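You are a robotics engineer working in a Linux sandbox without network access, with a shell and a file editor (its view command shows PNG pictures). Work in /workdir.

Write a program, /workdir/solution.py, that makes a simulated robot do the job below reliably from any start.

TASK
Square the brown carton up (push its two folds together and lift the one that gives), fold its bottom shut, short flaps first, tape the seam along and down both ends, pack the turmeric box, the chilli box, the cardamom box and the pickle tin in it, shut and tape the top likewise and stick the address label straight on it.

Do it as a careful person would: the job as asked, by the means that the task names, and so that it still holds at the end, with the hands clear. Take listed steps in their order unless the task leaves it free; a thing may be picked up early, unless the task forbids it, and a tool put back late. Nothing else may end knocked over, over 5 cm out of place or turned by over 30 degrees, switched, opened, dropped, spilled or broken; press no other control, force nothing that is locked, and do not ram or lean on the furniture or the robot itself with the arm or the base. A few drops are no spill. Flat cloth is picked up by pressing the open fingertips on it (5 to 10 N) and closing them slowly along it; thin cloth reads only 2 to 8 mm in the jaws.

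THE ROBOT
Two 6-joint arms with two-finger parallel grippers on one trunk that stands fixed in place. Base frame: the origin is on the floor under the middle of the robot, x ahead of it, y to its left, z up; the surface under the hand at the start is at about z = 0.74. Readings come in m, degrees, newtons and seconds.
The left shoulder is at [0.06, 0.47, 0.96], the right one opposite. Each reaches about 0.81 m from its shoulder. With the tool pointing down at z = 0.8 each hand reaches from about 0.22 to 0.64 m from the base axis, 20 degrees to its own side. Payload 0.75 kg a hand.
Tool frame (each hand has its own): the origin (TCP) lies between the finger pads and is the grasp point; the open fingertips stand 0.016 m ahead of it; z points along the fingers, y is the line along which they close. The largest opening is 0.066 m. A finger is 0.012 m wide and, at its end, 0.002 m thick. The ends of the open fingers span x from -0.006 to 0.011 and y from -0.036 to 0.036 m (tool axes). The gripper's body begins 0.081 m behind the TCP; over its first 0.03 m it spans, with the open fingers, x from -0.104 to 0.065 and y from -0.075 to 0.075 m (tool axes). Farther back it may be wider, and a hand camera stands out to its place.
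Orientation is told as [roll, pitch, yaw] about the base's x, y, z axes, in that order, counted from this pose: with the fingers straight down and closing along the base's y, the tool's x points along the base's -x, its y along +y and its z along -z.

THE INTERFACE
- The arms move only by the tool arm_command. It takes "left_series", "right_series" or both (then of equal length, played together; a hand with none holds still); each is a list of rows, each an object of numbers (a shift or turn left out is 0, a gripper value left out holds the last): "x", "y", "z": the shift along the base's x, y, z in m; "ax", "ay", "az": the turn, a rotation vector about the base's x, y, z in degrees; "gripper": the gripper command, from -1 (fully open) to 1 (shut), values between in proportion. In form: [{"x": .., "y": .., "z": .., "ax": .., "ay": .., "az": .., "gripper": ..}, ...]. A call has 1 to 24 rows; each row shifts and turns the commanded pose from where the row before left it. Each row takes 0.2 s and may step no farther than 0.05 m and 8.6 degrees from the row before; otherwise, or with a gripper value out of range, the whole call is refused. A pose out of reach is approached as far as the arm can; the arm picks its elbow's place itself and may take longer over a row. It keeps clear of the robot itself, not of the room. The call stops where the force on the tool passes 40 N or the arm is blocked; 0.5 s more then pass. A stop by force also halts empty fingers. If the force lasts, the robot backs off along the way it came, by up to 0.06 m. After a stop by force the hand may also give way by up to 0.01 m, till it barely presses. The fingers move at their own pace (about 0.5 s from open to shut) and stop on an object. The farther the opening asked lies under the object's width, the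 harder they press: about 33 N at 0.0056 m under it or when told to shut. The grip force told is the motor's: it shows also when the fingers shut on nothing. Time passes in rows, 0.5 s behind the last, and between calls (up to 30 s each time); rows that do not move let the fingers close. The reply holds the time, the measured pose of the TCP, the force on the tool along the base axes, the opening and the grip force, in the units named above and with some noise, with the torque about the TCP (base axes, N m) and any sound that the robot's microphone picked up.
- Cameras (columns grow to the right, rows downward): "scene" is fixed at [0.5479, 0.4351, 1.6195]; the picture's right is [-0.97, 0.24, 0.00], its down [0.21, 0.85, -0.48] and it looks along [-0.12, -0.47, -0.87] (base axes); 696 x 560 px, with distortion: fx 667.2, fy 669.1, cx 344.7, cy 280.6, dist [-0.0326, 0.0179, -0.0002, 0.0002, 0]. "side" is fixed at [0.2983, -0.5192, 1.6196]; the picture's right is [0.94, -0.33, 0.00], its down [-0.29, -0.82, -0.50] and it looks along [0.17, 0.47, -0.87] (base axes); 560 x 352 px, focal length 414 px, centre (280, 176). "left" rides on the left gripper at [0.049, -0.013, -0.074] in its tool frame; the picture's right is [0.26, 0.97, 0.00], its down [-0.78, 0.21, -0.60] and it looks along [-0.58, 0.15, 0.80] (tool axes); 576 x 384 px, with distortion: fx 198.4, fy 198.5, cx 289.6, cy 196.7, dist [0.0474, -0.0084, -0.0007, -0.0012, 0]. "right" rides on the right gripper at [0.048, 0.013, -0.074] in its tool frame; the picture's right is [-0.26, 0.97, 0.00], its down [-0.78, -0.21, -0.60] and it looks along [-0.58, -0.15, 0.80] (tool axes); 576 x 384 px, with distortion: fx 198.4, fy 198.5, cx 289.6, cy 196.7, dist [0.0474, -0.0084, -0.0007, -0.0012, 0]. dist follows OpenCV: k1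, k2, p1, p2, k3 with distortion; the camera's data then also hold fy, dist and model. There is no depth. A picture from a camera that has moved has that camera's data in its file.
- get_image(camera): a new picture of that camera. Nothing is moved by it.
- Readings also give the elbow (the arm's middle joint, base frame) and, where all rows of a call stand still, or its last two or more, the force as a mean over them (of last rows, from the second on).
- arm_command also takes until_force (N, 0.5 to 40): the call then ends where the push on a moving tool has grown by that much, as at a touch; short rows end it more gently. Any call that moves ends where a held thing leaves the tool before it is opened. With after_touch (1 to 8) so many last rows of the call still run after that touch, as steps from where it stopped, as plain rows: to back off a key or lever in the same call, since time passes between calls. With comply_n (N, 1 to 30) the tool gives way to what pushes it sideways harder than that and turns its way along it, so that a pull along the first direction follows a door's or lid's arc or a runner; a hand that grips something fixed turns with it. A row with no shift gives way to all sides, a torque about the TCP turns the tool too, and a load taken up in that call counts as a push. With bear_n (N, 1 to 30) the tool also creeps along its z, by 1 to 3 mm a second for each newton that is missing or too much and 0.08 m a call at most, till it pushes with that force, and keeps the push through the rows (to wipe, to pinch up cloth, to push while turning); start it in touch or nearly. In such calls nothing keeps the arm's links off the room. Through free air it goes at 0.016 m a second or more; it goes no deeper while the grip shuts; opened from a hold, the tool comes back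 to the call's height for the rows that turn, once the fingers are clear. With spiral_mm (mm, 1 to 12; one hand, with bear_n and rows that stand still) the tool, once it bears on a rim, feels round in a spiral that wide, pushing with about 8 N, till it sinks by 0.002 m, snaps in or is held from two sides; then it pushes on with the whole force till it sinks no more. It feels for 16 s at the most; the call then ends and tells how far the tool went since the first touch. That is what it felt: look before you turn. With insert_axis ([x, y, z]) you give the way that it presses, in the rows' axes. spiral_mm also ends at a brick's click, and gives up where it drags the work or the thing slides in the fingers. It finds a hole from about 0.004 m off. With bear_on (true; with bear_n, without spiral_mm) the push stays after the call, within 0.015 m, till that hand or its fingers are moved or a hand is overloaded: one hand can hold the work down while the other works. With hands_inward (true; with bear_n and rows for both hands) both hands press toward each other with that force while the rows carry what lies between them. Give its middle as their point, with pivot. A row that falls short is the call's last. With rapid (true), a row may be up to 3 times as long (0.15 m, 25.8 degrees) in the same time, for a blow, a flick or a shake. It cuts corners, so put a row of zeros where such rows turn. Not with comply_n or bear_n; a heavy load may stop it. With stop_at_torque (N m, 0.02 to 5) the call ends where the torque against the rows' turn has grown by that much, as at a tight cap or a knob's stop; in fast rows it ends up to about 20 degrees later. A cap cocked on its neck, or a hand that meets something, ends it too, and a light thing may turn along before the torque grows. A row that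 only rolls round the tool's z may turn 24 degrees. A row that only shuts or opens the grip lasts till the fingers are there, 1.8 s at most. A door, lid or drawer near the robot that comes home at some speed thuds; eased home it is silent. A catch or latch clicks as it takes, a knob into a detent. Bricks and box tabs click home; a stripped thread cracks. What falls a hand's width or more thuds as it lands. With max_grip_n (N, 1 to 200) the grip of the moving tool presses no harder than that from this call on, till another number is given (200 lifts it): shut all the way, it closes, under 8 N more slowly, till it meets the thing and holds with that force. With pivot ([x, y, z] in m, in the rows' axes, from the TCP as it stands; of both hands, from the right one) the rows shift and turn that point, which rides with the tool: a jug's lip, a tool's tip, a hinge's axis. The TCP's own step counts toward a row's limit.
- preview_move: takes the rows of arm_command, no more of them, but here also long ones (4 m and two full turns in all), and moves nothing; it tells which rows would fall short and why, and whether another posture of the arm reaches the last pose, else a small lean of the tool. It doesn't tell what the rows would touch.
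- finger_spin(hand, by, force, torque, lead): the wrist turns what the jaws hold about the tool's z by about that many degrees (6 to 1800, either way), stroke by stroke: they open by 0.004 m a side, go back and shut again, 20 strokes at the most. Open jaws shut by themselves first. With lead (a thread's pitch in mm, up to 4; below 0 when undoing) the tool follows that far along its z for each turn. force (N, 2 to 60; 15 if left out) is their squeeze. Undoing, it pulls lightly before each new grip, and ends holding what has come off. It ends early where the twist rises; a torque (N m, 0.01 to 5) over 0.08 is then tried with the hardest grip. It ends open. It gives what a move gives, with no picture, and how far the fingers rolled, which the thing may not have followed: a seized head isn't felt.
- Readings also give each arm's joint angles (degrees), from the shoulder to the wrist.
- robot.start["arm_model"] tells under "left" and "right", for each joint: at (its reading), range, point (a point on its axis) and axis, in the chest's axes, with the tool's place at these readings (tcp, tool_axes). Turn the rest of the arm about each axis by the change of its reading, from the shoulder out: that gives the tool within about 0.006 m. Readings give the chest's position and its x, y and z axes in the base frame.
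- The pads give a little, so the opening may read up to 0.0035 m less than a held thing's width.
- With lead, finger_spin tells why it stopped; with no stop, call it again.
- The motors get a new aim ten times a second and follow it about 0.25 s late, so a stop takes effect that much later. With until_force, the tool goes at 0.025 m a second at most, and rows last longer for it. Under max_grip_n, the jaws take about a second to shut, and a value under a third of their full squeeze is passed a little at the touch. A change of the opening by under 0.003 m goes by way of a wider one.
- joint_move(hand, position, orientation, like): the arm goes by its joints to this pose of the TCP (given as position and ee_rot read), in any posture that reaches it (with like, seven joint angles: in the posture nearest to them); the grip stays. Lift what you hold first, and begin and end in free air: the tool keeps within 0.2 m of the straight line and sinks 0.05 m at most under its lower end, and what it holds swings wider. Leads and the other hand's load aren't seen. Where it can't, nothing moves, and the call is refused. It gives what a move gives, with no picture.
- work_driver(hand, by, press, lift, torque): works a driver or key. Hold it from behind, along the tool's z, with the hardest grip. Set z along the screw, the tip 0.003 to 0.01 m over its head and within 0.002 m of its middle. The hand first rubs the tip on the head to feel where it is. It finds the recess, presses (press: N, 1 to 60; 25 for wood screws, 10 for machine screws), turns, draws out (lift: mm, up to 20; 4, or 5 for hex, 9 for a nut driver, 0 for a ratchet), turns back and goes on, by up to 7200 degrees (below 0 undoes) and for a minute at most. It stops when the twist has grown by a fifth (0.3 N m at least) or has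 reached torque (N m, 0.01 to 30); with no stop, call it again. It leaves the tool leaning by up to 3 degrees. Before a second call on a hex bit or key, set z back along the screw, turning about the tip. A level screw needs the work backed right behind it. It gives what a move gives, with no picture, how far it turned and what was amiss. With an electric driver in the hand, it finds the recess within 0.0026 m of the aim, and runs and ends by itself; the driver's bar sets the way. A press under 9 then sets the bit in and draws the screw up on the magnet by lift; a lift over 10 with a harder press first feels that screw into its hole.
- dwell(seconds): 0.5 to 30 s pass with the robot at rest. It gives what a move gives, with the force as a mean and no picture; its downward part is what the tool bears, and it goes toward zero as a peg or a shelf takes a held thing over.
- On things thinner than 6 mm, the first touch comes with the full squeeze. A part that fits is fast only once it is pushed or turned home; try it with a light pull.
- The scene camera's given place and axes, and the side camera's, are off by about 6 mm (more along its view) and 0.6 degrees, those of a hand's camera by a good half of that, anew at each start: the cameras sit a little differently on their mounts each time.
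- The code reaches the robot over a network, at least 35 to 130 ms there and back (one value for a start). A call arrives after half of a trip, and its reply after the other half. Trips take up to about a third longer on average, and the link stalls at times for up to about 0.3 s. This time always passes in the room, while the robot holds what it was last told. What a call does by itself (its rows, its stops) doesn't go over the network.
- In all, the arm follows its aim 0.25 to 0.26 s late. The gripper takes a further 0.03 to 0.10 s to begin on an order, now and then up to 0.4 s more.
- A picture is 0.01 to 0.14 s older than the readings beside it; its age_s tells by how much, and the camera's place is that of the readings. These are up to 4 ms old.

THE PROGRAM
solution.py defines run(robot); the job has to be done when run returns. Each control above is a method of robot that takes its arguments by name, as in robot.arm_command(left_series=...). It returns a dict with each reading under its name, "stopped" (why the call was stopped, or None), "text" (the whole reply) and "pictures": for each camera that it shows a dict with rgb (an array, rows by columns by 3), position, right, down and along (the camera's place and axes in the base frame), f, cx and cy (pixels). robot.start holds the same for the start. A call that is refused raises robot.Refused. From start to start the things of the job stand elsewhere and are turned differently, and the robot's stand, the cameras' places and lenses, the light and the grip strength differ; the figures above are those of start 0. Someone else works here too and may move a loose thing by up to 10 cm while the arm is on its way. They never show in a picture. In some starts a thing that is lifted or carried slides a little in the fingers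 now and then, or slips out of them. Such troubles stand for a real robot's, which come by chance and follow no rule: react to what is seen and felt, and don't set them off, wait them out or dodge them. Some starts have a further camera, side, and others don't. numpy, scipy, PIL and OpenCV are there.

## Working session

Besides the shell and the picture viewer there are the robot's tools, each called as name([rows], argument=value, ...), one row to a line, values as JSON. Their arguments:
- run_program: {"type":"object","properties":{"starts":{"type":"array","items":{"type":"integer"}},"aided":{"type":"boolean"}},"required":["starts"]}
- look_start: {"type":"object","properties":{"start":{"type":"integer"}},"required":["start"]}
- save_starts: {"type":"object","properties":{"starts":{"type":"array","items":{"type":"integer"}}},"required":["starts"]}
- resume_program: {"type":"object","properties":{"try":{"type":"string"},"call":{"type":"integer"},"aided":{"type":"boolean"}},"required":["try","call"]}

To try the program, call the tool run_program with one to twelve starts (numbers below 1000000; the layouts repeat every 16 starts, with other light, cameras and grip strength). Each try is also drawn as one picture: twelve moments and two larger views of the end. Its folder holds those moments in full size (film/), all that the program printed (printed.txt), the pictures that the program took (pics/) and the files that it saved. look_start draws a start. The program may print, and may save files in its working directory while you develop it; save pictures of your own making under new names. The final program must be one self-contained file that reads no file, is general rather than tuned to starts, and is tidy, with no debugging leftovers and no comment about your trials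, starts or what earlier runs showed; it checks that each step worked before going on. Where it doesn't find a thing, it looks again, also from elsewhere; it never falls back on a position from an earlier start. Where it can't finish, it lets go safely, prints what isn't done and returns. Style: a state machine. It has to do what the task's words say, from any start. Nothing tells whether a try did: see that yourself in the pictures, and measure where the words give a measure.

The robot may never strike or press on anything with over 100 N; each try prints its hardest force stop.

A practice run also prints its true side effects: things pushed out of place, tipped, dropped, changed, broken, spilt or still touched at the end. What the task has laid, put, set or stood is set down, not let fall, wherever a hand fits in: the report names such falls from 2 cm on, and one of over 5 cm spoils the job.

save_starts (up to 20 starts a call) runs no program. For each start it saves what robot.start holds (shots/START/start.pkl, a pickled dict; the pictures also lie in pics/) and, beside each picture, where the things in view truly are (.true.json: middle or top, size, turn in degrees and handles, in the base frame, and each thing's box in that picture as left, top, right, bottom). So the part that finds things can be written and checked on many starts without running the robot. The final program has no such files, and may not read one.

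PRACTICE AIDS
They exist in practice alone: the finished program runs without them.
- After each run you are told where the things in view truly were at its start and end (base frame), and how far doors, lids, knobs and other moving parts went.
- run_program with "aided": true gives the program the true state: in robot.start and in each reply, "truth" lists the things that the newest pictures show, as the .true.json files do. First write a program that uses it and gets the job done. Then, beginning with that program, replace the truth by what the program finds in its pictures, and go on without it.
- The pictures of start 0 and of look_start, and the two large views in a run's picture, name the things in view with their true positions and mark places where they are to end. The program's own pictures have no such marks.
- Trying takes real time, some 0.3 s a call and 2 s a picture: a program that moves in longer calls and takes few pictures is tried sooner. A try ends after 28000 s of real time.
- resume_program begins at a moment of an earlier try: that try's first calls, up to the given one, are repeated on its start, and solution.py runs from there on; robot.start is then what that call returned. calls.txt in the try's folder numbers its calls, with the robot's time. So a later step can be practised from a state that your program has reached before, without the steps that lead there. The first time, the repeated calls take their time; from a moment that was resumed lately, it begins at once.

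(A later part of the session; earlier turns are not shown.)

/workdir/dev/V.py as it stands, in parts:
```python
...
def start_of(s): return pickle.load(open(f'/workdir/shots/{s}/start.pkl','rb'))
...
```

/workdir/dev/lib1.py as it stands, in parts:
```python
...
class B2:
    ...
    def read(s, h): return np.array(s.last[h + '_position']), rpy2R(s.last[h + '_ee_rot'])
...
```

```bash
cd /workdir && cat src/60_job.py
```

```text
# ---------------------------------------------------------------- the job

class Job:
    def __init__(self, robot):
        self.body = Body(robot, self.obstacles)
        self.left, self.right = self.body.arms
        self.table = 0.74
        self.carton = self.gun = self.feeder = None
        self.goods, self.packed = {}, []

    def things(self, but=None):
        """Boxes round what stands on the table, and round the robot's platform."""
        boxes = [Box(vec(0, 0, 0.6), np.eye(3), vec(0.17, 0.7, 0.23))]
        boxes += [good.box for name, good in self.goods.items() if name != but]
        if self.carton and but != "carton":
            boxes += self.carton.panels()
        if self.gun and not self.holds_gun:
            boxes += self.gun.boxes()
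        if self.feeder:
            boxes += self.feeder.boxes()
        return boxes

    def obstacles(self):
        return self.things() + [Box(vec(0.8, 0, self.table - 0.1), np.eye(3), vec(0.6, 1.2, 0.1))]

    @property
    def holds_gun(self):
        return self.right.weight == Gun.WEIGHT

    def square_up(self):
        """Push the folds together till the carton buckles, lift the right one, and stand the carton on its top."""
        body, flat = self.body, self.flat

        def left(along, up, tilt):
            return Goal(flat.at(along, 0, up), leaning(-flat.along, tilt), 0.05)

        def right(along, up, tilt):
            return Goal(flat.at(along, 0, up), leaning(flat.along, tilt), 0.05)

        def span():
            return norm(self.left.now.place - self.right.now.place)
        body.approach(self.left, [left(0.256, 0.04, 18), left(0.256, 0.002, 18)])
        body.approach(self.right, [right(-0.186, 0.04, 22), right(-0.186, 0.004, 22)])
        body.move(left=[left(0.256, 0.002, 18), left(0.244, 0.002, 18)], right=right(-0.186, 0.004, 22), step=0.008)
        body.move(right=right(-0.148, 0.006, 22), step=0.004)
        shut = span()
        self.note("push")
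        body.move(left=left(0.236, 0.017, 52), right=right(-0.128, 0.055, 17), step=0.003)
        self.note(("lift", shut - span()), "side")
        for more in (0.006, 0.014, 0.022):
            body.move(left=left(0.238 - more / 2, 0.018, 54 + more * 200), right=right(-0.128 + more, 0.075, 25), step=0.004)
            self.note(("more", shut - span()), "side")
            if shut - span() > 0.007:
                break
        else:
            raise Trouble("the carton did not open")
        arc = [right(push - radius * cos(angle), 0.003 + radius * sin(angle), 0.75 * angle) for angle, radius, push in
               ((45, 0.161, 0.016), (60, 0.158, 0.008), (75, 0.154, 0.004), (90, 0.15, 0.002))]
        body.move(left=left(0.244, 0.02, 54), right=arc, step=0.01)
        self.note("90", "side")
        lifts = (10, 20, 30, 45)
        body.move(left=[left(0.244 * cos(a), 0.033 + 0.244 * sin(a), min(53 + 1.2 * a, 85)) for a in lifts],
                  right=[right(0.002, 0.153, min(70 + a / 2, 85)) for a in lifts], step=0.012)
        middle = (self.left.goal.place + self.right.goal.place) / 2
        line = unit(self.left.goal.place - middle)
        body.move(left=Goal(middle + line * 0.083), right=Goal(middle - line * 0.083))
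        self.note("sq", "side")
        high = vec(0.43, -0.15, self.table + 0.23)
        body.move(**{arm.name: carried(arm.goal, middle, (high - middle, -UP * flat.yaw), (NONE, LEFT * 90))
                     for arm in body.arms})
        lines = [heading(a) for a in np.linspace(90 - np.degrees(np.arcsin(line[2])), 118, 6)]
        body.move(left=[Goal(high + d * 0.083) for d in lines], right=[Goal(high - d * 0.083) for d in lines], step=0.01)
        low, line = high - UP * 0.083, lines[-1]
        body.move(left=Goal(low + line * 0.083), right=Goal(low - line * 0.083), step=0.015)
        self.note("down", "side")
        body.move(left=Goal(low + line * 0.15), right=Goal(low - line * 0.15), step=0.004)
        body.move(left=self.left.back(0.03), right=self.right.back(0.03))

    def shift_carton(self, x, y, yaw):
        """Take the carton by its ends, which squares it, and put it at the given place."""
        body, c = self.body, self.carton
        middle, ends = c.at(0, 0, -0.03), heading(c.yaw + c.corner)
        stages = (UP * 0.01, NONE), (vec(x - c.x, y - c.y, 0), UP * (yaw - c.yaw)), (-UP * 0.011, NONE)
        squeeze = 5 if self.packed else 0

        def path(arm, tilt):
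            near, on = (Goal(middle - arm.sign * c.along * (c.LENGTH / 2 + gap), leaning(arm.sign * ends, tilt), 0.06)
                        for gap in (0.03, -0.003))
            on = on._replace(push=arm.sign * c.along * squeeze)
            return [near, on] + carried(on, middle, *stages)
        paths = {arm.name: body.approach(arm, *[path(arm, tilt) for tilt in (65, 50, 80, 40)]) for arm in body.arms}
        body.move(**{name: p[1] for name, p in paths.items()}, step=0.006)
        body.move(**{name: p[2:] for name, p in paths.items()}, step=0.015)
        c.x, c.y, c.yaw = x, y, yaw
        body.move(**{arm.name: arm.by(-arm.sign * c.along * 0.03) for arm in body.arms}, step=0.008)

    def fold_short_flaps(self):
        body, c = self.body, self.carton

        def arc(arm, angle):
            return Goal(c.at(-arm.sign * (0.123 - 0.06 * sin(angle)), 0, 0.006 * sin(angle) + 0.06 * cos(angle)),
                        leaning(arm.sign * c.along, 63 - 13 * arm.sign), 0.06)
        angles = (-20, 0, 20, 45, 65, 82)
        for arm in body.arms:
            body.approach(arm, [arc(arm, a) for a in angles])
        body.move(**{arm.name: [arc(arm, a) for a in angles[1:]] for arm in body.arms}, step=0.01)
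        self.note("short", "side")
        c.flaps[:2] = 90, 60
        body.move(left=[Goal(c.at(0.1, 0, 0.05)), Goal(c.at(0.1, 0.04, 0.05), None, 0.035), Goal(c.at(0.082, 0.04, 0.025)),
                        Goal(c.at(0.08, 0.04, 0.01)), Goal(c.at(0.08, 0.04, 0.01), push=-UP * 7)], step=0.012)
        body.move(right=[arc(self.right, 112), Goal(c.at(-0.07, 0, 0.04)), Goal(c.at(-0.11, 0, 0.09))], step=0.015)
        self.see_carton()
        pinching = leaning(c.across, 15)
        body.approach(self.right, [Goal(c.at(-0.12, 0.015, 0.06), pinching, WIDE), Goal(c.at(-0.12, 0.015, -0.03))])
        body.move(right=[Goal(c.at(-0.118, 0.015, 0)), Goal(c.at(-0.12, 0.015, -0.03))], step=0.01)
        body.move(right=Goal(opening=0))
        self.note("pinch")
        body.move(right=Goal(opening=WIDE))
        body.move(right=[Goal(c.at(-0.118, 0.015, 0.03)), Goal(c.at(-0.15, 0.0, 0.09))])
        c.flaps[:2] = 118, 91

    def fold_long_flaps(self):
        body, c = self.body, self.carton

        def grip(arm, side, angle, out=0.06, opening=None):
            """The right hand takes the near flap by its right end, the left the far flap by its left end."""
            spoke = UP * cos(angle) + arm.sign * c.across * sin(angle)
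            return Goal(c.at(-arm.sign * 0.088, -arm.sign * c.WIDTH / 2, c.STEP) + spoke * out,
                        tool_axes(arm.sign * c.along, side * spoke), opening)
        for arm in (self.right, self.left):
            if arm is self.left:
                body.move(left=[arm.by(UP * 0.025), Goal(c.at(0.16, 0.04, 0.06))], step=0.02)
            self.see_carton()
            folding = body.approach(arm, *[[grip(arm, side, 0, 0.12, 0.04)]
                                           + [grip(arm, side, a) for a in range(0, 73, 6)] for side in (-1, 1)])[1:]
            body.move_one(arm, folding[0], step=0.015)
            body.move_one(arm, Goal(opening=0))
            body.move_one(arm, folding[1:])
            c.flaps[2 if arm is self.right else 3] = 70
            self.note("fold " + arm.name, "scene")
        body.move(left=folding[:5:-1])
        body.move(left=Goal(opening=0.025))
        body.move(left=self.left.back(0.06))
        c.flaps[[0, 3]] = 88, 36
        self.note("creased", "scene")
        pressing = leaning(-c.along, 42)
        arc = [Goal(c.at(0.08, 0.089 - 0.056 * sin(a) - 0.034, 0.006 + 0.056 * cos(a))) for a in (25, 40, 55, 72)]
        body.approach(self.left, [Goal(arc[0].place + UP * 0.05, pressing, WIDE)] + arc)
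        body.move(left=arc, step=0.008)
        self.note("straddle", "scene")
        body.move(right=Goal(opening=0.012))
        body.move(right=self.right.by(-c.along * 0.045), step=0.012)
        body.move(left=Goal(c.at(0.08, 0, -0.012)), step=0.008)
        c.flaps[:] = 90
        self.note("held", "scene")

    def gun_grips(self):
        """Ways down to the gun's handle and up again with its nose trailing on the table."""
        gun = self.gun
        for aside in (0, 4, 8, 12, 16):
            nose, place = about_z(aside) @ gun.axes[:, 0], gun.at(gun.GRIP)
            inwards = (self.right.shoulder - place) * vec(1, 1, 0)
            inwards -= unit(inwards) * 0.35
            path = [Goal(place + inwards * a / 50 + UP * (0.195 * sin(a) - 0.022 * (1 - cos(a))),
                         about_z(a / 3) @ tool_axes(-nose * sin(a) - UP * cos(a), nose)) for a in (0, 15, 30, 50)]
            yield [Goal(place + UP * 0.07, path[0].axes, 0.05)] + path + [Goal(path[-1].place + UP * 0.06)]

    def take_gun(self):
        body, arm, gun = self.body, self.right, self.gun
        arm.point = NONE
        path = body.approach(arm, *self.gun_grips(), fitting=lambda q: q[4] > 0 and q[5] > 0)
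        body.move(right=path[1], step=0.012)
        body.move(right=Goal(opening=0))
        arm.weight = gun.WEIGHT / 2
        body.move(right=path[2:], step=0.02)
        arm.weight = gun.WEIGHT
        self.gun_way = arm.aim, path
        self.gun_in_hand = Gun(gun.GRIP * vec(-1, 1, 1), np.diag([1.0, -1, -1]))
        self.see_gun_in_hand()
        arm.point = self.gun_in_hand.at(gun.ROLLER)
        arm.load = np.array([(*self.gun_in_hand.at(ball[:3]), ball[3]) for ball in gun.BALLS])
        for q in self.GUN_HANGING:
            body.swing(arm, q)

    GUN_HANGING = vec(10, -10, 105, -70, 70, 80), vec(0, -15, 115, -70, -30, 70)

    def put_gun_back(self):
        body, arm = self.body, self.right
        above, path = self.gun_way
        for q in self.GUN_HANGING[::-1] + (above,):
            body.swing(arm, q)
        arm.point = NONE
        body.correct(arm)
        body.move(right=[goal._replace(place=goal.place + UP * 0.01) for goal in path[-2:0:-1]], step=0.015)
        arm.weight = 0.0
        body.move(right=path[1], step=0.004)
        body.move(right=Goal(opening=0.05))
        body.move(right=path[0], step=0.02)
        arm.point, arm.load = FINGERTIP, arm.load[:0]

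    def roller(self, along, up, lean, push_along=0.0, push_up=0.0):
        """The roller's axis over the seam, with the handle leaning towards the left end."""
        c = self.carton
        nose = -UP * cos(lean) - c.along * sin(lean)
        axes = np.column_stack([nose, np.cross(-c.across, nose), -c.across])
        return Goal(c.at(along, 0, up), axes @ self.gun_in_hand.axes.T, None, c.along * push_along + UP * push_up)

    def tape(self):
        body, c, roller = self.body, self.carton, self.roller
        self.see_carton()
        rising = [roller(-0.165, -0.05, -8), roller(-0.136, -0.05, -8, 6), roller(-0.136, -0.008, -8, 6, 1),
                  roller(-0.134, 0.014, -8, 5, 1), roller(-0.125, 0.03, -8, 2), roller(-0.108, 0.03, -8),
                  roller(-0.106, 0.018, -8), roller(-0.1, 0.018, -8, 1, -7)]
        along = [roller(-0.01, 0.018, -8, 1, -7), roller(0.09, 0.018, 0, 1, -7)]
        falling = [roller(0.124, 0.018, 5, 2, -7), roller(0.14, 0.02, 12, 2), roller(0.17, 0.02, 25),
                   roller(0.17, 0, 50), roller(0.152, -0.012, 52), roller(0.136, -0.014, 52, -6, -2),
                   roller(0.136, -0.056, 52, -6, -3)]
        cutting = [roller(0.14, -0.056, 38), roller(0.16, -0.06, 14), roller(0.19, -0.06, 14), roller(0.195, 0.06, 20)]
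        body.approach(self.right, rising + along + falling + cutting)
        body.move(right=rising[1:5], step=0.005)
        self.where("edge")
        body.move(right=rising[5:], step=0.005)
        self.where("on")
        if self.right.now.place[2] < c.rim + 0.008 and 'DRY' not in globals():
            raise Trouble("the roller slid off the edge")
        body.move(right=along[0], step=0.008)
        aside = self.left.first_possible(
            [Goal(c.at(0.085, 0, 0.03)), Goal(c.at(0.1, 0.068, 0.035), leaning(-heading(c.yaw + slant), 63), 0.01),
             Goal(c.at(0.075, 0.064, 0.02)), Goal(c.at(0.075, 0.064, 0.011), push=-UP * 10), Goal(c.at(0.06, 0.064, 0))]
            for slant in (48, 52, 56, 60))
        body.move(left=aside[:2])
        body.correct(self.left)
        body.move(left=aside[2:4], step=0.01)
        body.move(right=along[1], step=0.008)
        body.move(right=falling, step=0.006)
        self.where("down")
        body.move(right=cutting, step=0.012)
        body.move(left=self.left.back(0.1))
        body.rest(self.left)

    def turn_over(self, x, y, yaw):
        """Take the carton by its ends, roll it over in the air and stand it on its bottom at the given place."""
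        body, c = self.body, self.carton
        new = Carton(x, y, yaw, self.table, upright=True)
        high = vec((c.x + x) / 2, (c.y + y) / 2, self.table + 0.21)
        half = c.LENGTH / 2 + 0.002

        def path(arm):
            def goal(middle, along, tilt, roll, gap=0.0):
                inwards = arm.sign * along
                return Goal(middle - inwards * (half + gap), leaning(inwards, tilt) @ about_z(90 + arm.sign * (90 - roll)),
                            0.06, NONE if gap else inwards * 4)
            first, last = c.at(0, 0, -0.068), new.at(0, 0, 0.068 - c.DEPTH)
            tilt = 66 - arm.sign * 11
            return ([goal(first, c.along, tilt, 0, 0.03), goal(first, c.along, tilt, 0),
                     goal(first + UP * 0.03, c.along, tilt + 5, 0)]
                    + [goal(high, new.along, 90, roll) for roll in (0, 90, 180)]
                    + [goal(last + UP * 0.05, new.along, 50, 180), goal(last, new.along, 45, 180),
                       goal(last, new.along, 45, 180, 0.02)])
        paths = {arm.name: body.approach(arm, path(arm)) for arm in body.arms}
        body.move(**{name: p[1] for name, p in paths.items()}, step=0.006)
        self.note("pinched", "side")
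        body.move(**{name: p[2:5] for name, p in paths.items()}, step=0.012)
        self.note("half", "side")
        body.move(**{name: p[5:-2] for name, p in paths.items()}, step=0.012)
        self.note("over", "side")
        body.move(**{name: p[-2:] for name, p in paths.items()}, step=0.006)
        self.carton = new
        body.move(**{arm.name: arm.back(0.04) for arm in body.arms})

    def room_at(self, arm, good, hold):
        return arm.room_along([good.grasp(hold, lift) for lift in (0.07, 0)], self.things(but=good.name))

    def lift_good(self, arm, good, hold):
        body = self.body
        body.approach(arm, [good.grasp(hold, 0.06, WIDE), good.grasp(hold)])
        good = self.see_good_from(arm, good)
        body.move_one(arm, good.grasp(hold, good.size[2]), step=0.012)
        body.correct(arm)
        body.move_one(arm, good.grasp(hold), step=0.008)
        body.move_one(arm, Goal(opening=0))
        _, _, tcp, axes = arm.chain(arm.aim)
        arm.weight, arm.load = 1.2, np.c_[(good.balls()[:, :3] - tcp) @ axes, np.full(3, 0.022)]
        del self.goods[good.name]
        body.move_one(arm, good.grasp(hold, 0.07), step=0.02)
        self.note("lifted " + good.name)
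        if abs(arm.width - good.size[1]) > 0.008 and 'DRY' not in globals():
            raise Trouble("the %s is not in the hand" % good.name)

    def free_spots(self, good, keep_out=()):
        """Places on the table for a good, each with the room round it."""
        boxes = self.things(but=good.name)
        for x in np.arange(0.3, 0.62, 0.02):
            for y in np.arange(-0.04, 0.5, 0.02):
                for arm in self.body.arms if self.on_table(x, y) else ():
                    spot = good._replace(x=x, y=y, yaw=bearing(vec(x, y, 0) - arm.shoulder))
                    room = clearance(spot.balls(), boxes)
                    if room > 0.02 and clearance(spot.balls(), keep_out) > 0.008:
                        yield room, spot

    def relocate(self, good, spots):
        """Put a good on the first of the spots that the left hand can take it to."""
        body, arm = self.body, self.left
        grips = [(min(self.room_at(arm, turned, hold), 0.015) - (hold.tilt + 3 * abs(hold.aside)) / 1e4, turned, hold)
                 for turned in good.turns() for hold in self.HOLDS]
        for score, turned, hold in sorted(grips, key=lambda grip: -grip[0])[:12]:
            spot = score > -0.012 and next((end for spot in spots for end in spot.turns()
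                                            if self.room_at(arm, end, hold) > 0.01), None)
            if spot:
                break
        else:
            raise Trouble("the %s cannot be moved" % good.name)
        self.note(("relocate", turned, hold, spot))
        self.lift_good(arm, turned, hold)
        body.approach(arm, [spot.grasp(hold, 0.06), spot.grasp(hold)])
        body.move(left=spot.grasp(hold, -0.002), step=0.012)
        arm.weight, arm.load = 0.0, arm.load[:0]
        body.move(left=Goal(opening=WIDE))
        self.goods[good.name] = spot
        body.move(left=spot.grasp(hold, 0.07), step=0.02)

    HOLDS = [Hold(tilt, aside, roll) for tilt in (0, 20, 38) for aside in (0, -12, 12, -22, 22) for roll in (0, 180)]

    def packing_grip(self, good, hold):
        """The good, turned as the right hand best takes it for packing; None where it cannot."""
        room, turned = max(((min(self.room_at(self.right, turned, hold), 0.02) - abs(wrap(turned.yaw - 65)) / 1e5, turned)
                            for turned in good.turns()), key=lambda grip: grip[0])
        return turned if room > 0.008 else None

    def pack(self):
        body, arm = self.body, self.right
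        first = len(self.packed) < 2
        hold, along = (Hold(28, behind=0.015), 0.057) if first else (Hold(10), -0.012)
        names = ("turmeric box", "chilli box") if first else ("cardamom box", "pickle tin")
        self.see_goods()
        self.see_carton()
        due = sorted((self.goods[name] for name in names if name in self.goods), key=lambda good: good.y)
        good = next(filter(None, (self.packing_grip(good, hold) for good in due)), None)
        if not good:
            spots = sorted(self.free_spots(due[0]), key=lambda s: norm(vec(s[1].x - 0.39, s[1].y - 0.03)) - min(s[0], 0.05))
            body.rest(arm)
            self.relocate(due[0], [spot for _, spot in spots[:60] if self.room_at(arm, spot, hold) > 0.016])
            body.rest(self.left)
            return
        self.lift_good(arm, good, hold)
        c, side = self.carton, (-1) ** len(self.packed)
        axes = turn(-c.along * 24 * side) @ leaning(c.along, hold.tilt)

        def inside(short, out, lift):
            return Goal(c.at(along - short, out * side, 0.033 - c.DEPTH + lift) + axes @ FINGERTIP, axes)
        body.approach(arm, [inside(0.015, 0.029, 0.2), inside(0.015, 0.029, 0)])
        body.move(right=inside(0.015, 0.029, 0.13), step=0.025)
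        body.correct(arm)
        body.move(right=[inside(0.015, 0.029, 0.055), inside(0.015, 0.038, 0.04), inside(0.015, 0.038, 0.01),
                         inside(0, 0.038, 0.006), inside(0, 0.038, 0)], step=0.01)
        self.note("inside", "side")
        arm.weight, arm.load = 0.0, arm.load[:0]
        body.move(right=Goal(opening=min(good.size[1] + 0.012, WIDE)))
        body.move(right=[inside(0.008, 0.034, 0.04), inside(0.012, 0.034, 0.2)], step=0.02)
        self.packed.append(good.name)

    def take_label(self):
        body, arm = self.body, self.left
        self.see_feeder()
        label = self.feeder.boxes()[1]
        for skew, side in ((skew, side) for skew in (0, -20, 20, -35) for side in (1, -1)):
            path = [self.label_grip(label.middle, self.feeder.yaw, skew, side, back, up)
                    for back, up in ((0.04, 0), (0, 0), (0.015, 0.012), (0.04, 0.07))]
            if body.choose(arm, [path]):
                break
        body.approach(arm, [path[0]._replace(opening=0.03)] + path[1:])
        body.move(left=path[1], step=0.008)
        body.move(left=Goal(opening=0))
        body.move(left=path[2:], step=0.008)
        self.label_hold = skew, side
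        arm.load = np.array([(0, 0, 0.075, 0.04)])
        self.note("label", "scene")

    @staticmethod
    def label_grip(middle, yaw, skew, side, back, up):
        """The fingers, nearly level, on the free end of a label that lies flat at `middle`."""
        return Goal(middle - heading(yaw) * (0.043 + back) + UP * up,
                    tool_axes(heading(yaw + skew) * cos(15) - UP * sin(15), heading(yaw + skew + 90 * side)))

    def stick_label(self):
        body, c = self.body, self.carton
        across, top = -0.041, c.STEP + c.BOARD / 2
        laying = [self.label_grip(c.at(0, across, top), c.yaw - 90, *self.label_hold, back, up)
                  for back, up in ((-0.011, 0.08), (-0.011, 0.048), (-0.005, 0.03), (-0.002, 0.016))]

        def dab(along):
            on = Goal(c.at(along, across, top), leaning(c.along, 15), 0.05)
            return [on._replace(place=on.place + UP * 0.015), on, on._replace(push=-UP * 8)]
        body.approach(self.left, laying)
        self.note("hover", "scene")
        body.move(left=laying[1:], step=0.005)
        self.note("laid", "scene")
        body.approach(self.right, [dab(-0.03)[0]._replace(place=c.at(-0.03, across, 0.05))] + dab(-0.03))
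        body.move(right=dab(-0.03), step=0.008)
        body.move(left=Goal(opening=0.012))
        body.move(left=self.left.by(c.along * 0.04), step=0.004)
        self.left.load = self.left.load[:0]
        body.move(left=self.left.by(c.along * 0.05 + UP * 0.04))
        self.note("left off", "scene")
        lifted = dab(-0.03)[0]
        for along in (-0.048, -0.012, 0.008, 0.028, 0.048):
            body.move(right=[lifted] + dab(along), step=0.01)
            lifted = dab(along)[0]
        body.move(right=self.right.by(UP * 0.05))
        body.rest(*body.arms)
```

```bash
cd /workdir && cat dev/x1.py dev/shim.py dev/b.sh dev/V.py dev/dry2.py dev/d1.py dev/S.py dev/lg.sh dev/v1.py
```

```text
Job.see_gun_in_hand = true_gun_in_hand
def square(j):
    b=j.body; G=lambda p,R=None,o=None: Goal(None if p is None else vec(*p),R,o)
    X=0.446; yA=0.035; RL=lambda a: leaning(-LEFT,a)
    b.move(left=[G([.313,yA+0.012,0.86],RL(0),.05),G([.313,yA+0.012,0.79])])
    b.correct(j.left)
    b.move(left=[G([.313,yA+0.012,0.75]),G([.313,yA+0.2,0.75]),G([.313,yA+0.18,0.83]),G([X,yA+0.012,0.81],RL(8)),G([X,yA+0.012,0.75]),G([X,yA+0.2,0.75]),G([X-.015,yA+0.016,0.79],RL(18))],step=.02)
    j.flat=Flat(.436,-.205,0,.74); j.square_up()
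def where(j,tag,*cams):
    th=truth(j,*cams) if cams else {}; c=j.carton; M=np.array([c.along,c.across,UP]); r=j.right; g=th.get('red tape gun'); x=''
    if g and g.get('handles'):
        h=M@(vec(*g['handles'][0])-c.at(0,0,0)); d=M@(vec(*g['centre'])-c.at(0,0,0))-h; l=np.degrees(np.arctan2(-d[0],-d[2]))-10.3
        x='true lean %.0f s %.3f t %.3f z %.3f'%(l,h[0]-.236*sin(l)+.0325*cos(l),h[1]+d[1]*2.5,h[2]-.236*cos(l)-.0325*sin(l))
    log('*',tag,j.body.robot.n+CALL0,'cmd',(M@(r.goal.place-c.at(0,0,0))).round(3),'kin',(M@(r.now.place-c.at(0,0,0))).round(3),x,'w',r.width,'F',np.int32(M@r.force),'q',np.int32(r.reading))
Job.where=where
SIZES={'turmeric box':(.09,.05,.034),'chilli box':(.09,.05,.034),'cardamom box':(.075,.045,.03),'pickle tin':(.056,.056,.042)}
def see_goods(j):
    if 'DRY' in globals() and (j.goods or j.packed): return
    th=truth(j,'scene')
    for n in SIZES:
        if n in th:
            t=th[n]; log('   ',n,t['centre'],t['yaw'],t['tilt'])
            if n not in j.packed: j.goods[n]=Good(n,SIZES[n],*t['centre'][:2],t['yaw'],.74)
Job.see_goods=see_goods; Job.see_good_from=lambda j,a,g:g; Job.on_table=lambda j,x,y: x>.31 and y<.33
def see_feeder(j): j.feeder=Feeder(.566,.165,0,.74)
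Job.see_feeder=see_feeder; Body.heard=''
def pack(j):
    while len(j.packed)<4: j.pack()
    j.body.rest(j.right); j.see_goods(); j.note('packed','side')
def label(j):
    true_carton(j); j.take_label(); j.stick_label(); log(j.note('done','scene','side').get('address label'))
def back(j):
    j.put_gun_back(); j.body.rest(j.right); j.note('free','scene','side')
def flip(j):
    true_carton(j); j.carton.flaps[:]=90; j.turn_over(.44,-.22,0); j.note('flipped','scene','side')
def run(robot):
    j,ck=begin(robot); ck=ck and ck.split('@')[0]
    if not ck:
        for a in j.body.arms: a.offset=OFF0[a.name]; j.body.start_afresh(a)
        j.gun=Gun(vec(.366,-.539,.769),about_z(10))
    def place(j): true_carton(j); j.shift_carton(.415,-.185,27); true_carton(j)
    steps=[('stood',square),('placed',place),('short',Job.fold_short_flaps),('held',Job.fold_long_flaps),('gun',Job.take_gun),('cut',Job.tape),('back',back),('flip',flip),('packed',pack),('placed2',place),('short2',Job.fold_short_flaps),('held2',Job.fold_long_flaps),('gun2',Job.take_gun),('cut2',Job.tape),('back2',back),('label',label)]
    j.__dict__.setdefault('goods',{}); j.__dict__.setdefault('packed',[]); see_feeder(j)
    for n,f in steps[[s[0] for s in steps].index(ck)+1 if ck else 0:]:
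        print(n); f(j); j.body.move(right=Goal()); checkpoint(j,n)

# ======================= DEV ONLY
import pickle, base64, json, time, traceback, sys
np.set_printoptions(precision=4, suppress=True, linewidth=170)
LOG = open('log.txt', 'w')
def log(*a): print(*a, file=LOG); LOG.flush()
class Rec:
    def __init__(s, r): s._r = r; s.start = r.start; s.Refused = r.Refused; s.n = 0; s.truth = {}; s.last = r.start
    def __getattr__(s, n):
        def f(**k):
            t0 = s.last.get('t', 0); o = getattr(s._r, n)(**k); s.n += 1
            if 'left_position' in o: s.last = o
            rows = len(k.get('left_series') or k.get('right_series') or [])
            if o.get('stopped') or (rows and o['t'] - t0 < .2 * rows): log('  !!', n, s.n, o.get('t'), str(o.get('stopped'))[:150], '|', '' if o.get('stopped') else o['text'][-350:].replace('\n', ' '))
            if n == 'joint_move': log('  jm', np.int32(k['like']), np.int32(o[k['hand'] + '_joint angles']), round(o['t'] - t0, 1))
            for kk in o:
                if 'sound' in kk or 'hear' in kk: log('  sound', kk, s.n + CALL0, o[kk])
            for t in o.get('truth') or []: s.truth[t['name']] = t
            if n == 'get_image' and 'DRY' not in globals():
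                with open('shots.pkl', 'ab') as fh: pickle.dump(dict(call=s.n + CALL0, camera=k['camera'], pic={a: (cv2.imencode('.png', b)[1] if a == 'rgb' else b) for a, b in o['pictures'][k['camera']].items()}, truth=o.get('truth'), keys=list(o), read={a: b for a, b in s.last.items() if 'joint' in a or 'width' in a or a == 't'}), fh)
            return o
        return f
def show(job, tag=''):
    for a in job.body.arms:
        g, n = a.goal, a.now
        log(' ', tag, a.name[0], n.place.round(3), 'e', np.int32(np.round((n.place - g.place) * 1000)), np.int32(np.round(rotvec(n.axes @ g.axes.T))), 'F', np.int32(a.force), 'q', np.int32(a.reading), 'w', a.width)
def truth(job, *cams):
    r = job.body.robot; r.truth = {}
    for c in cams or ('scene',): r.get_image(camera=c)
    return r.truth
def note(job, tag, *cams):
    s = ''; th = {}
    if cams and LOOKS:
        th = truth(job, *cams)
        for n in sorted(th):
            if 'now' in th[n] and ('wall' not in n or 'left' in n) and abs(th[n]['now']) > 2: s += ' %s=%d' % (''.join(w[0] for w in n.split()[2:]), th[n]['now'])
        for n in th:
            if n == 'brown carton' or 'tape' in n: s += ' | %s %s y%s t%s' % (n[-6:], th[n].get('centre'), th[n].get('yaw'), th[n].get('tilt'))
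    log('*', tag, 'call', job.body.robot.n + CALL0, 't', job.body.time, s); show(job); return th
Job.note = note
LOOKS = True; CALL0 = 0
def checkpoint(job, name):
    r = job.body.robot; job.body.robot = None
    pickle.dump((r.n + CALL0, job, {k: v for k, v in r.last.items() if k not in ('pictures', 'truth')}), open('ck_%s.pkl' % name, 'wb')); job.body.robot = r
    log('== checkpoint', name, 'call', r.n + CALL0, 't', job.body.time)
class _U(pickle.Unpickler):
    def find_class(s, m, n): return globals()[n] if n in globals() and not m.startswith(('numpy', 'builtins', 'collections', 'scipy')) else super().find_class(m, n)
def begin(robot):
    """gives (job, name of the checkpoint resumed or None)"""
    global CALL0
    import io, types
    m = types.ModuleType(__name__); m.__dict__.update(globals()); sys.modules.setdefault(__name__, m); sys.modules[__name__].__dict__.update(globals())
    robot = Rec(robot)
    if 'left_position' not in robot.start: robot.start = robot.last = robot.dwell(seconds=.5)
    if robot.start['t'] > 1:
        best = min(((_U(io.BytesIO(base64.b64decode(v))).load(), k) for k, v in RESUME.items()), key=lambda a: abs(a[0][1].body.time - robot.start['t']))
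        (CALL0, job, _), name = best; job.body.robot = robot; job.body.take(robot.start)
        for a in job.body.arms: a.__dict__ = dict(Arm(a.name).__dict__, **a.__dict__)
        return job, name
    return Job(robot), None
def true_carton(job, upright=False):
    th = note(job, 'see', 'side', 'scene', 'left', 'right'); K = ('', ' back wall', ' left wall', ' right wall'); W = {k: th.get('brown carton' + k) for k in K}
    for cam in ('scene', 'left', 'right'):
      if not (W[''] and W[' back wall']): th = dict(th, **truth(job, cam)); W = {k: th.get('brown carton' + k) for k in W}
    assert W['']['tilt'] > 45 or 'DRY' in globals(), 'carton is flat'
    c = job.carton = job.carton or Carton(.47, -.09, -10, .74, upright)
    if W['']['tilt'] == 0: return
    P = {k: vec(*v['centre']) for k, v in W.items() if v}
    mid = (P[''] + P[' back wall']) / 2 if ' back wall' in P else P[''] + heading(wrap(W['']['yaw'] + 90, 180)) * (-.087 if c.upright else .087)
    c.x, c.y = mid[:2]; c.yaw = wrap(W['']['yaw'] + 90, 180); c.corner = 90 + wrap(bearing(mid - P['']) - c.yaw, 180)
    log('  carton', mid, c.yaw, c.corner)
Job.see_carton = true_carton
def true_gun_in_hand(job):
    th = note(job, 'gun', 'right'); g = th.get('red tape gun')
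    if not g: return
    a = job.right; _, _, tcp, R = a.chain(a.reading + a.offset); G = about_z(g['yaw']) @ about_y(g['tilt']); old = job.gun_in_hand.at(Gun.ROLLER)
    job.gun_in_hand = Gun(R.T @ (vec(*g['handles'][0]) - tcp), R.T @ G); log('  roller', old, job.gun_in_hand.at(Gun.ROLLER))
OFF0 = {'right': vec(-1.1, -0.2, 0.9, 3.5, -2.7, -3.6), 'left': vec(1.5, -0.8, 1.3, -2.1, -3.7, -2.2)}
#!/bin/bash
# b.sh exp [run:checkpoint ...] : builds solution.py = src + shim + exp (+ embedded checkpoints), dry-runs each entry
cd /workdir; X=$1; shift; cat src/*.py dev/shim.py $X > solution.py
python3 - "$@" >> solution.py <<'P'
import sys,glob,base64
print('RESUME =',{a.split(':')[1]+'@'+a.split(':')[0]:base64.b64encode(open(glob.glob('/workdir/runs/'+a.split(':')[0]+'*/ck_'+a.split(':')[1]+'.pkl')[0],'rb').read()).decode() for a in sys.argv[1:] if a!='0'})
P
[ -n "$NODRY" ] || for a in "${@:-0}"; do python3 dev/dry2.py $a 2>&1 | tail -6; done; date
exec(open('/workdir/dev/S.py').read())
def start_of(s): return pickle.load(open(f'/workdir/shots/{s}/start.pkl','rb'))
def truth_of(s):
    T={}
    for ss in (s,s%16,s%16+16):
        for f in glob.glob(f'/workdir/shots/{ss}/pics/*.true.json'):
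            for t in json.load(open(f))['things']: T.setdefault(t['name'],t)
    return T
PAL={'table':(90,90,90),'dark':(0,0,0),'steel':(0,200,200),'card':(170,120,60),'tape':(255,130,0),'red':(255,0,0),'yellow':(255,255,0),'green':(0,255,0),'blue':(0,0,255)}
def classes(v,kinds=('table','steel','dark','card','tape','red','yellow','green','blue')):
    o=np.full(v.rgb.shape,200.,np.float32)
    for k in kinds: a=v.likeness(k,v.rgb)[...,None]; o=o*(1-a)+a*vec(*PAL[k])
    return o
def tile(ims,cols,out='/workdir/v/a.png',sc=1):
    ims=[cv2.resize(np.float32(i),None,fx=sc,fy=sc,interpolation=cv2.INTER_AREA) for i in ims]; H=max(i.shape[0] for i in ims);W=max(i.shape[1] for i in ims); M=np.zeros(((len(ims)+cols-1)//cols*H,cols*W,3),np.uint8)
    for k,i in enumerate(ims): M[k//cols*H:k//cols*H+i.shape[0],k%cols*W:k%cols*W+i.shape[1]]=np.clip(i,0,255)
    cv2.imwrite(out,M[:,:,::-1]); print(M.shape)
def draw(v,solids,reach=.004,sc=2,crop=None):
    im=np.uint8(255*(np.clip(cv2.resize(v.rgb,None,fx=sc,fy=sc,interpolation=cv2.INTER_CUBIC),0,255)/255)**.8).copy(); P=v.project(v.outline(solids)[2])
    for p in P: cv2.circle(im,tuple(np.int32((p+.5)*sc)),1,(0,0,255),-1)
    for p in v.find_edges(solids,reach).pixels: cv2.circle(im,tuple(np.int32((p+.5)*sc)),1,(255,0,255),-1)
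    if crop and len(P):
        c=(P.min(0)+P.max(0))/2*sc; h=max(np.ptp(P,axis=0).max()*sc/2+15*sc,30); im=cv2.resize(cv2.getRectSubPix(im,(int(2*h),int(2*h)),tuple(map(float,c))),(crop,crop),interpolation=cv2.INTER_AREA)
    elif crop: im=cv2.resize(im,(crop,crop),interpolation=cv2.INTER_AREA)
    return im
def true_things(s):
    T=truth_of(s); o={}
    t=T.get('brown carton')
    if t: c=vec(*t['centre']); yaw=t['yaw']+90; b=c-heading(yaw+90)*.12
    else: t=T['brown carton left wall']; yaw=wrap(bearing(vec(*t['centre'])-T['brown carton back wall']['centre'])-90); b=vec(*t['centre'])-heading(yaw+90)*.155
    o['flat']=Flat(b[0],b[1],yaw,.74)
    for n in GOODS: t=T[n]; o[n]=Good(n,GOODS[n][1],*t['centre'][:2],t['yaw'],.74)
    t=T['address label']; o['feeder']=Feeder(*t['centre'][:2],t['yaw']+90,.74)
    return o
def shots(run):
    f=open(glob.glob(f'/workdir/runs/{run}')[0]+'/shots.pkl','rb'); o=[]
    while True:
        try: s=_U(f).load()
        except Exception: return o
        s['pic']['rgb']=cv2.imdecode(s['pic']['rgb'],1); o.append(s)
import sys,os,pickle,numpy as np,json,glob,types
os.makedirs('/tmp/dry',exist_ok=True); os.chdir('/tmp/dry')
M=types.ModuleType('solution'); sys.modules['solution']=M; exec(compile(open('/workdir/solution.py').read(),'/workdir/solution.py','exec'),M.__dict__)
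class Fake:
    class Refused(Exception): pass
    def __init__(s):
        s.start=pickle.load(open('/workdir/shots/%s/start.pkl'%os.environ.get('ST',0),'rb'))
        if sys.argv[1]!='0':
            r,c=sys.argv[1].split(':'); n,_,last=M._U(open(glob.glob(f'/workdir/runs/{r}*/ck_{c}.pkl')[0],'rb')).load(); s.start.update(last); print('resume',sys.argv[1],'call',n)
        s.L=dict(s.start); s.A={h:M.Arm(h) for h in ('left','right')}; s.q={h:np.delete(s.start[h+'_joint angles'],2) for h in s.A}
        for a in s.A.values(): a.point=np.zeros(3); a.LOW=a.LOW-4; a.HIGH=a.HIGH+4
        s.c={h:s.A[h].pose(s.q[h]) for h in s.A}
    def arm_command(s,**k):
        for h,a in s.A.items():
            for r in k.get(h+'_series',[]):
                s.c[h]=M.Goal(s.c[h].place+[r.get(x,0) for x in 'xyz'],M.turn([r.get('a'+x,0) for x in 'xyz'])@s.c[h].axes)
                s.q[h]=min(a.postures(s.c[h]),key=lambda q:abs(q-s.q[h]).sum())
                if 'gripper' in r: s.L[h+'_gripper_width']=round((1-r['gripper'])*.033,4)
            s.L[h+'_joint angles']=list(np.insert(s.q[h],2,0))
        s.L['t']=round(s.L['t']+.2*len(k.get('left_series') or k.get('right_series'))+.8,1); s.L['stopped']=None
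        return dict(s.L)
    def joint_move(s,hand,like,**k):
        s.q[hand]=np.delete(like,2); s.c[hand]=s.A[hand].pose(s.q[hand]); s.L[hand+'_joint angles']=like; s.L['t']+=2; return dict(s.L)
    def dwell(s,**k): return dict(s.L)
    def get_image(s,**k): return {'pictures':s.start.get('pictures'),'truth':json.load(open('/workdir/shots/%s/pics/000_scene.true.json'%os.environ.get('ST',0)))['things']}
M.DRY=True; F=Fake(); M.run(F); print('dry ok, t',F.L['t'])
exec(open('/workdir/dev/V.py').read())
import re
rng=np.random.default_rng(int(sys.argv[2])); name=sys.argv[1]
S=start_of(0)
class R: start=S
b=Body(R,None); arm=getattr(b,name); cam=Camera(name,arm); v=View(cam,S['pictures'][name],.74)
t0,A0=v.hand_as_read; mp=A0.T@(v.given[0]-t0); mA=A0.T@v.given[1]
Q=[vec(*map(float,m.split())) for f in ('043','047','048') for l in open(glob.glob(f'/workdir/runs/{f}*/log.txt')[0]) if l.startswith('   '+name[0]+' ') for m in re.findall(r'q \[(.*?)\]',l)]
Q=[q for q in {tuple(np.round(q/8)):q for q in Q}.values() if q[1]>-25]
JW=np.vstack([np.column_stack([(arm.pose(q+d*.1).place-arm.pose(q).place)/.1 for d in np.eye(6)]) for q in Q]); W=JW.T@JW/len(Q)
lay=[true_things(s) for s in (0,3,5,10)]
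spread=np.r_[1.3,1.3,1.3,2.7,2.7,2.7,cam.spread,.002,.002,.3]
def info(q,L):
    v.angles=q; t,A=v.hand_as_read=arm.chain(q)[2:]; v.given=t+A@mp,A@mA; arm.offset=np.zeros(6); cam.seat=np.zeros(6); v.locate()
    sol=sum((x.solids() for k,x in L.items() if k!='pickle tin'),[]); _,_,P,T,O=v.outline(sol); px=v.project(P)
    ok=(px[:,1]<135+(px[:,0]-288)*(.15 if name=='left' else -.15))|((np.abs(px[:,0]-288)<50+(px[:,1]-160)*.5))
    P,T,O,px=P[ok],T[ok],O[ok],px[ok]
    if ok.sum()<40: return None
    n=(v.project(P+T*1e-4)-px)[:,::-1]*vec(1,-1); n/=np.linalg.norm(n,axis=1,keepdims=True); sg=np.hypot(.5,np.sum((v.project(P+O*1e-4)-px)*n,1)*8); J=[]
    for d in np.diag(spread)*.01:
        arm.offset=d[:6]; cam.seat=d[6:12]; v.locate(); c=vec(.45,-.1,0); J.append(np.sum((v.project((P-c)@about_z(d[14]).T+c+vec(d[12],d[13],0))-px)*n,1)/sg/.01)
    J=np.array(J).T; H=J.T@J*.15
    N=np.diag(1/(np.r_[[.0007]*3,[.15]*3]/cam.spread)**2)   # per-view nuisance
    return H-H[:,6:12]@np.linalg.solve(H[6:12,6:12]+N,H[6:12])
C=[]
while len(C)<500:
    eye=vec(rng.uniform(.25,.52),rng.uniform(-.62,-.12) if name=='right' else rng.uniform(-.05,.4),rng.uniform(.93,1.15)); tg=vec(.46,rng.uniform(-.4,-.05) if name=='right' else rng.uniform(-.25,.2),.74)
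    d=unit(tg-eye); A=tool_axes(d,rng.normal(size=3))@about_y(15); g=Goal(eye-A@mp+A@FINGERTIP,A); arm.offset=np.zeros(6)
    for q in arm.postures(g):
        q=np.round(q); B=arm.balls(q,WIDE)
        if not(25<q[4]<112 and abs(q[3])<110 and abs(q[5])<140 and q[2]>42) or (B[:,2]-B[:,3]).min()<.88 or (B[:,0]+B[:,3]).max()>.58: continue
        if (name=='right' and (B[:,1]+B[:,3]).max()>-.1) or (name=='left' and (B[:,1]-B[:,3]).min()<-.04): continue
        I=[info(q,L) for L in lay]
        if all(i is not None for i in I): C.append((q,np.array(I)))
def cost(idx):
    H=sum(C[i][1] for i in idx)+np.eye(15); Cv=np.linalg.inv(H)[:,:6,:6]*np.outer(spread[:6],spread[:6]); return np.sqrt(np.einsum('ij,kij->k',W,Cv)).mean()*1e3
for n in (4,6,8):
    idx=[]
    for k in range(n): idx.append(min(range(len(C)),key=lambda i:cost(idx+[i])))
    for it in range(2*n): idx.pop(0); idx.append(min((i for i in range(len(C)) if i not in idx),key=lambda i:cost(idx+[i])))
    print(name,n,round(cost(idx),2))
import itertools
o=min(itertools.permutations(idx),key=lambda p:sum(np.abs(a-b).max() for a,b in zip([Body.REST]+[C[i][0] for i in p],[C[i][0] for i in p]+[Body.REST])))
arm.offset=np.zeros(6)
for i in o: print(tuple(int(x) for x in C[i][0]),arm.pose(C[i][0]).place.round(2),arm.pose(C[i][0]).axes[:,2].round(2))
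import os,sys,types,glob
os.makedirs('/tmp/dry',exist_ok=True); _c=os.getcwd(); os.chdir('/tmp/dry')
for _f in sorted(glob.glob('/workdir/src/*.py'))+['/workdir/dev/shim.py']: exec(compile(open(_f).read(),_f,'exec'),globals())
os.chdir(_c)
#!/bin/bash
R=$(/workdir/dev/last.sh); date; echo $R; cat $R/log.txt; ls $R/pics | grep png | sed 's/.png//' | tr '\n' ' '; tail -1 $R/calls.txt
exec(open('/workdir/dev/V.py').read())
ims=[]
for s,c in [(0,'scene'),(7,'side'),(17,'scene'),(21,'scene'),(23,'scene'),(29,'scene'),(6,'side'),(0,'left'),(3,'left'),(18,'left'),(23,'right'),(25,'left')]:
    class R: start=start_of(s)
    b=Body(R,None); cam=Camera(c,getattr(b,c,None)); v=View(cam,R.start['pictures'][c],.74); print(s,c,np.exp(cam.white).round()); ims.append(classes(v))
tile(ims,4,sc=.62)
```

View /workdir/start0/pics/000_scene.png

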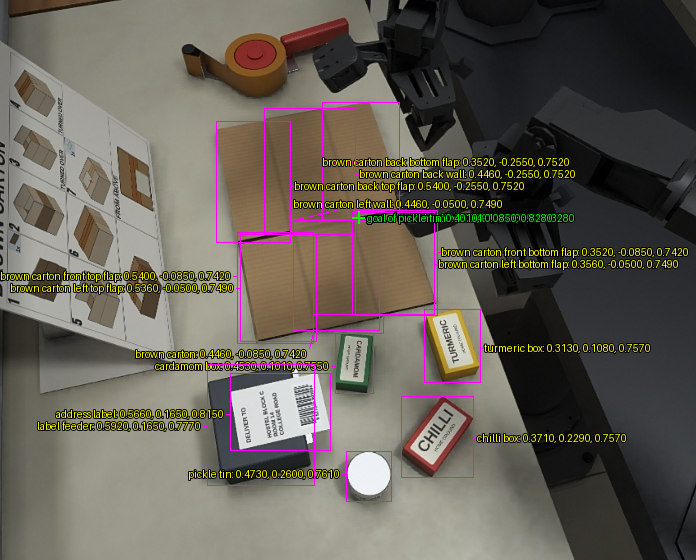

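```bash
cd /workdir && cat > dev/t.py <<'E'
exec(open('/workdir/dev/V.py').read())
for s in range(32):
    S=start_of(s); print(s,np.int32(S['left_joint angles']),np.int32(S['right_joint angles']),S['left_position'],S['right_position'],S['chest position'], list(S['pictures']))
E
python3 dev/t.py
```

```text
0 [51 11  0 78  0 91 50] [53 23  0 67  0 90 53] [0.3215, 0.1475, 1.0431] [0.3392, -0.0945, 1.0082] [-0.0, -0.0001, 0.9602] ['scene', 'right', 'left', 'side']
1 [ 61  24   0  54   0 102  61] [34  7  0 90  0 83 34] [0.2828, 0.0607, 1.069] [0.3825, -0.2477, 1.0094] [0.0, 0.0, 0.9601] ['scene', 'right', 'left', 'side']
2 [52 19  0 66  0 95 52] [50  8  0 81  0 91 50] [0.3356, 0.1115, 1.0438] [0.3141, -0.163, 1.0507] [0.0003, -0.0002, 0.96] ['scene', 'right', 'left', 'side']
3 [40  5  0 87  0 88 39] [61 23  0 59  0 98 61] [0.3538, 0.2232, 1.0381] [0.2827, -0.0573, 1.0484] [0.0, -0.0001, 0.9601] ['scene', 'right', 'left', 'side']
4 [53 23  0 70  0 87 52] [36  8  0 92  0 80 36] [0.3404, 0.0955, 0.991] [0.376, -0.2362, 0.991] [-0.0, -0.0001, 0.9598] ['scene', 'right', 'left', 'side']
5 [-36   2   0  99   0  79 -36] [51 12  0 73  0 95 50] [0.3509, 0.6845, 0.9918] [0.3231, -0.1436, 1.062] [0.0, -0.0001, 0.96] ['scene', 'right', 'left', 'side']
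6 [41 10  0 88  0 82 40] [55 32  0 56  0 92 54] [0.3645, 0.2049, 1.002] [0.3475, -0.0517, 0.9862] [0.0, -0.0001, 0.96] ['scene', 'right', 'left', 'side']
7 [52 20  0 67  0 93 52] [30  6  0 90  0 83 30] [0.3374, 0.107, 1.0318] [0.3939, -0.2715, 1.0125] [0.0002, -0.0001, 0.9599] ['scene', 'right', 'left', 'side']
8 [52 20  0 65  0 95 52] [50 10  0 82  0 88 50] [0.3358, 0.1104, 1.0428] [0.3175, -0.1548, 1.033] [-0.0001, 0.0001, 0.96] ['scene', 'right', 'left', 'side']
9 [54 31  0 60  0 90 54] [40  5  0 91  0 83 39] [0.3476, 0.0599, 0.9794] [0.3532, -0.2233, 1.0128] [0.0001, 0.0, 0.96] ['scene', 'right', 'left', 'side']
10 [51 14  0 83  0 83 51] [42 15  0 83  0 82 42] [0.3254, 0.138, 0.9934] [0.3754, -0.1809, 0.9913] [0.0, 0.0001, 0.96] ['scene', 'right', 'left', 'side']
11 [50  9  0 74  0 97 50] [54 28  0 63  0 89 54] [0.3147, 0.1619, 1.0801] [0.3449, -0.0684, 0.9833] [-0.0002, -0.0001, 0.96] ['scene', 'right', 'left', 'side']
12 [55 31  0 56  0 92 54] [16 12  0 86  0 81 16] [0.3479, 0.0569, 0.9916] [0.4578, -0.3535, 0.9913] [0.0001, -0.0001, 0.9601] ['scene', 'right', 'left', 'side']
13 [40  7  0 87  0 86 40] [51 16  0 75  0 89 51] [0.3586, 0.215, 1.0251] [0.3296, -0.1258, 1.0235] [0.0003, -0.0002, 0.9601] ['scene', 'right', 'left', 'side']
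14 [53 22  0 65  0 93 52] [42 16  0 80  0 85 42] [0.3399, 0.0992, 1.026] [0.3788, -0.1753, 0.9989] [-0.0, -0.0001, 0.9599] ['scene', 'right', 'left', 'side']
15 [-47   1   0  85   0  94 -46] [52 20  0 67  0 93 52] [0.3078, 0.7362, 1.0718] [0.3359, -0.1077, 1.0326] [-0.0, -0.0001, 0.9599] ['scene', 'right', 'left', 'side']
16 [40  5  0 85  0 90 39] [52 20  0 74  0 87 52] [0.3534, 0.2229, 1.0489] [0.3348, -0.1094, 0.9996] [-0.0001, 0.0002, 0.96] ['scene', 'right', 'left', 'side']
17 [52 18  0 75  0 87 51] [21 13  0 84  0 82 21] [0.3324, 0.1196, 1.0092] [0.4509, -0.3136, 0.9937] [0.0001, -0.0, 0.9599] ['scene', 'right', 'left', 'side']
18 [61 21  0 60  0 99 60] [51 13  0 72  0 95 50] [0.2806, 0.0698, 1.0631] [0.3241, -0.1416, 1.0621] [-0.0, 0.0, 0.9599] ['scene', 'right', 'left', 'side']
19 [39  4  0 79  0 96 39] [54 26  0 60  0 93 53] [0.351, 0.228, 1.0834] [0.3437, -0.078, 1.0144] [0.0001, 0.0001, 0.96] ['scene', 'right', 'left', 'side']
20 [-39   1   0  91   0  88 -39] [40  8  0 94  0 78 40] [0.3391, 0.7014, 1.0423] [0.357, -0.2157, 0.9829] [-0.0001, 0.0, 0.9602] ['scene', 'right', 'left', 'side']
21 [-36   1   0  93   0  86 -36] [35  3  0 85  0 91 35] [0.3517, 0.685, 1.0316] [0.364, -0.252, 1.0599] [-0.0001, -0.0002, 0.9599] ['scene', 'right', 'left', 'side']
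22 [39  1  0 87  0 91 38] [52 20  0 77  0 83 52] [0.343, 0.2403, 1.0603] [0.3351, -0.1084, 0.9776] [-0.0, -0.0, 0.96] ['scene', 'right', 'left', 'side']
23 [53 25  0 70  0 85 53] [43 17  0 82  0 80 42] [0.3424, 0.0877, 0.9767] [0.3802, -0.1706, 0.9736] [-0.0, 0.0001, 0.96] ['scene', 'right', 'left', 'side']
24 [ 60  19   0  60   0 101  60] [50  7  0 82  0 90 49] [0.279, 0.0789, 1.0758] [0.3125, -0.1647, 1.0464] [-0.0, -0.0001, 0.96] ['scene', 'right', 'left', 'side']
25 [52 21  0 76  0 83 52] [32  5  0 80  0 96 32] [0.3368, 0.1065, 0.975] [0.3797, -0.2648, 1.08] [0.0001, -0.0, 0.9599] ['scene', 'right', 'left', 'side']
26 [51 15  0 74  0 92 51] [41 12  0 90  0 78 41] [0.3283, 0.1313, 1.0381] [0.367, -0.1983, 0.9769] [-0.0, -0.0002, 0.96] ['scene', 'right', 'left', 'side']
27 [50  6  0 78  0 96 49] [61 19  0 70  0 91 60] [0.3095, 0.1718, 1.0788] [0.2781, -0.0747, 1.024] [0.0, -0.0, 0.9599] ['scene', 'right', 'left', 'side']
28 [53 25  0 70  0 84 53] [11 10  0 90  0 80 11] [0.3422, 0.0846, 0.9713] [0.4552, -0.3921, 0.9903] [-0.0, 0.0001, 0.96] ['scene', 'right', 'left', 'side']
29 [51 14  0 71  0 95 51] [51 14  0 78  0 89 51] [0.3256, 0.1378, 1.0595] [0.3256, -0.1365, 1.0257] [0.0, -0.0002, 0.9601] ['scene', 'right', 'left', 'side']
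30 [-36   3   0 102   0  75 -36] [49  3  0 83  0 94 49] [0.3505, 0.6845, 0.9702] [0.3007, -0.187, 1.0745] [-0.0001, 0.0001, 0.9599] ['scene', 'right', 'left', 'side']
31 [41 10  0 81  0 88 41] [53 23  0 70  0 86 53] [0.3671, 0.1993, 1.0304] [0.3398, -0.0918, 0.9869] [-0.0001, -0.0, 0.9598] ['scene', 'right', 'left', 'side']
```

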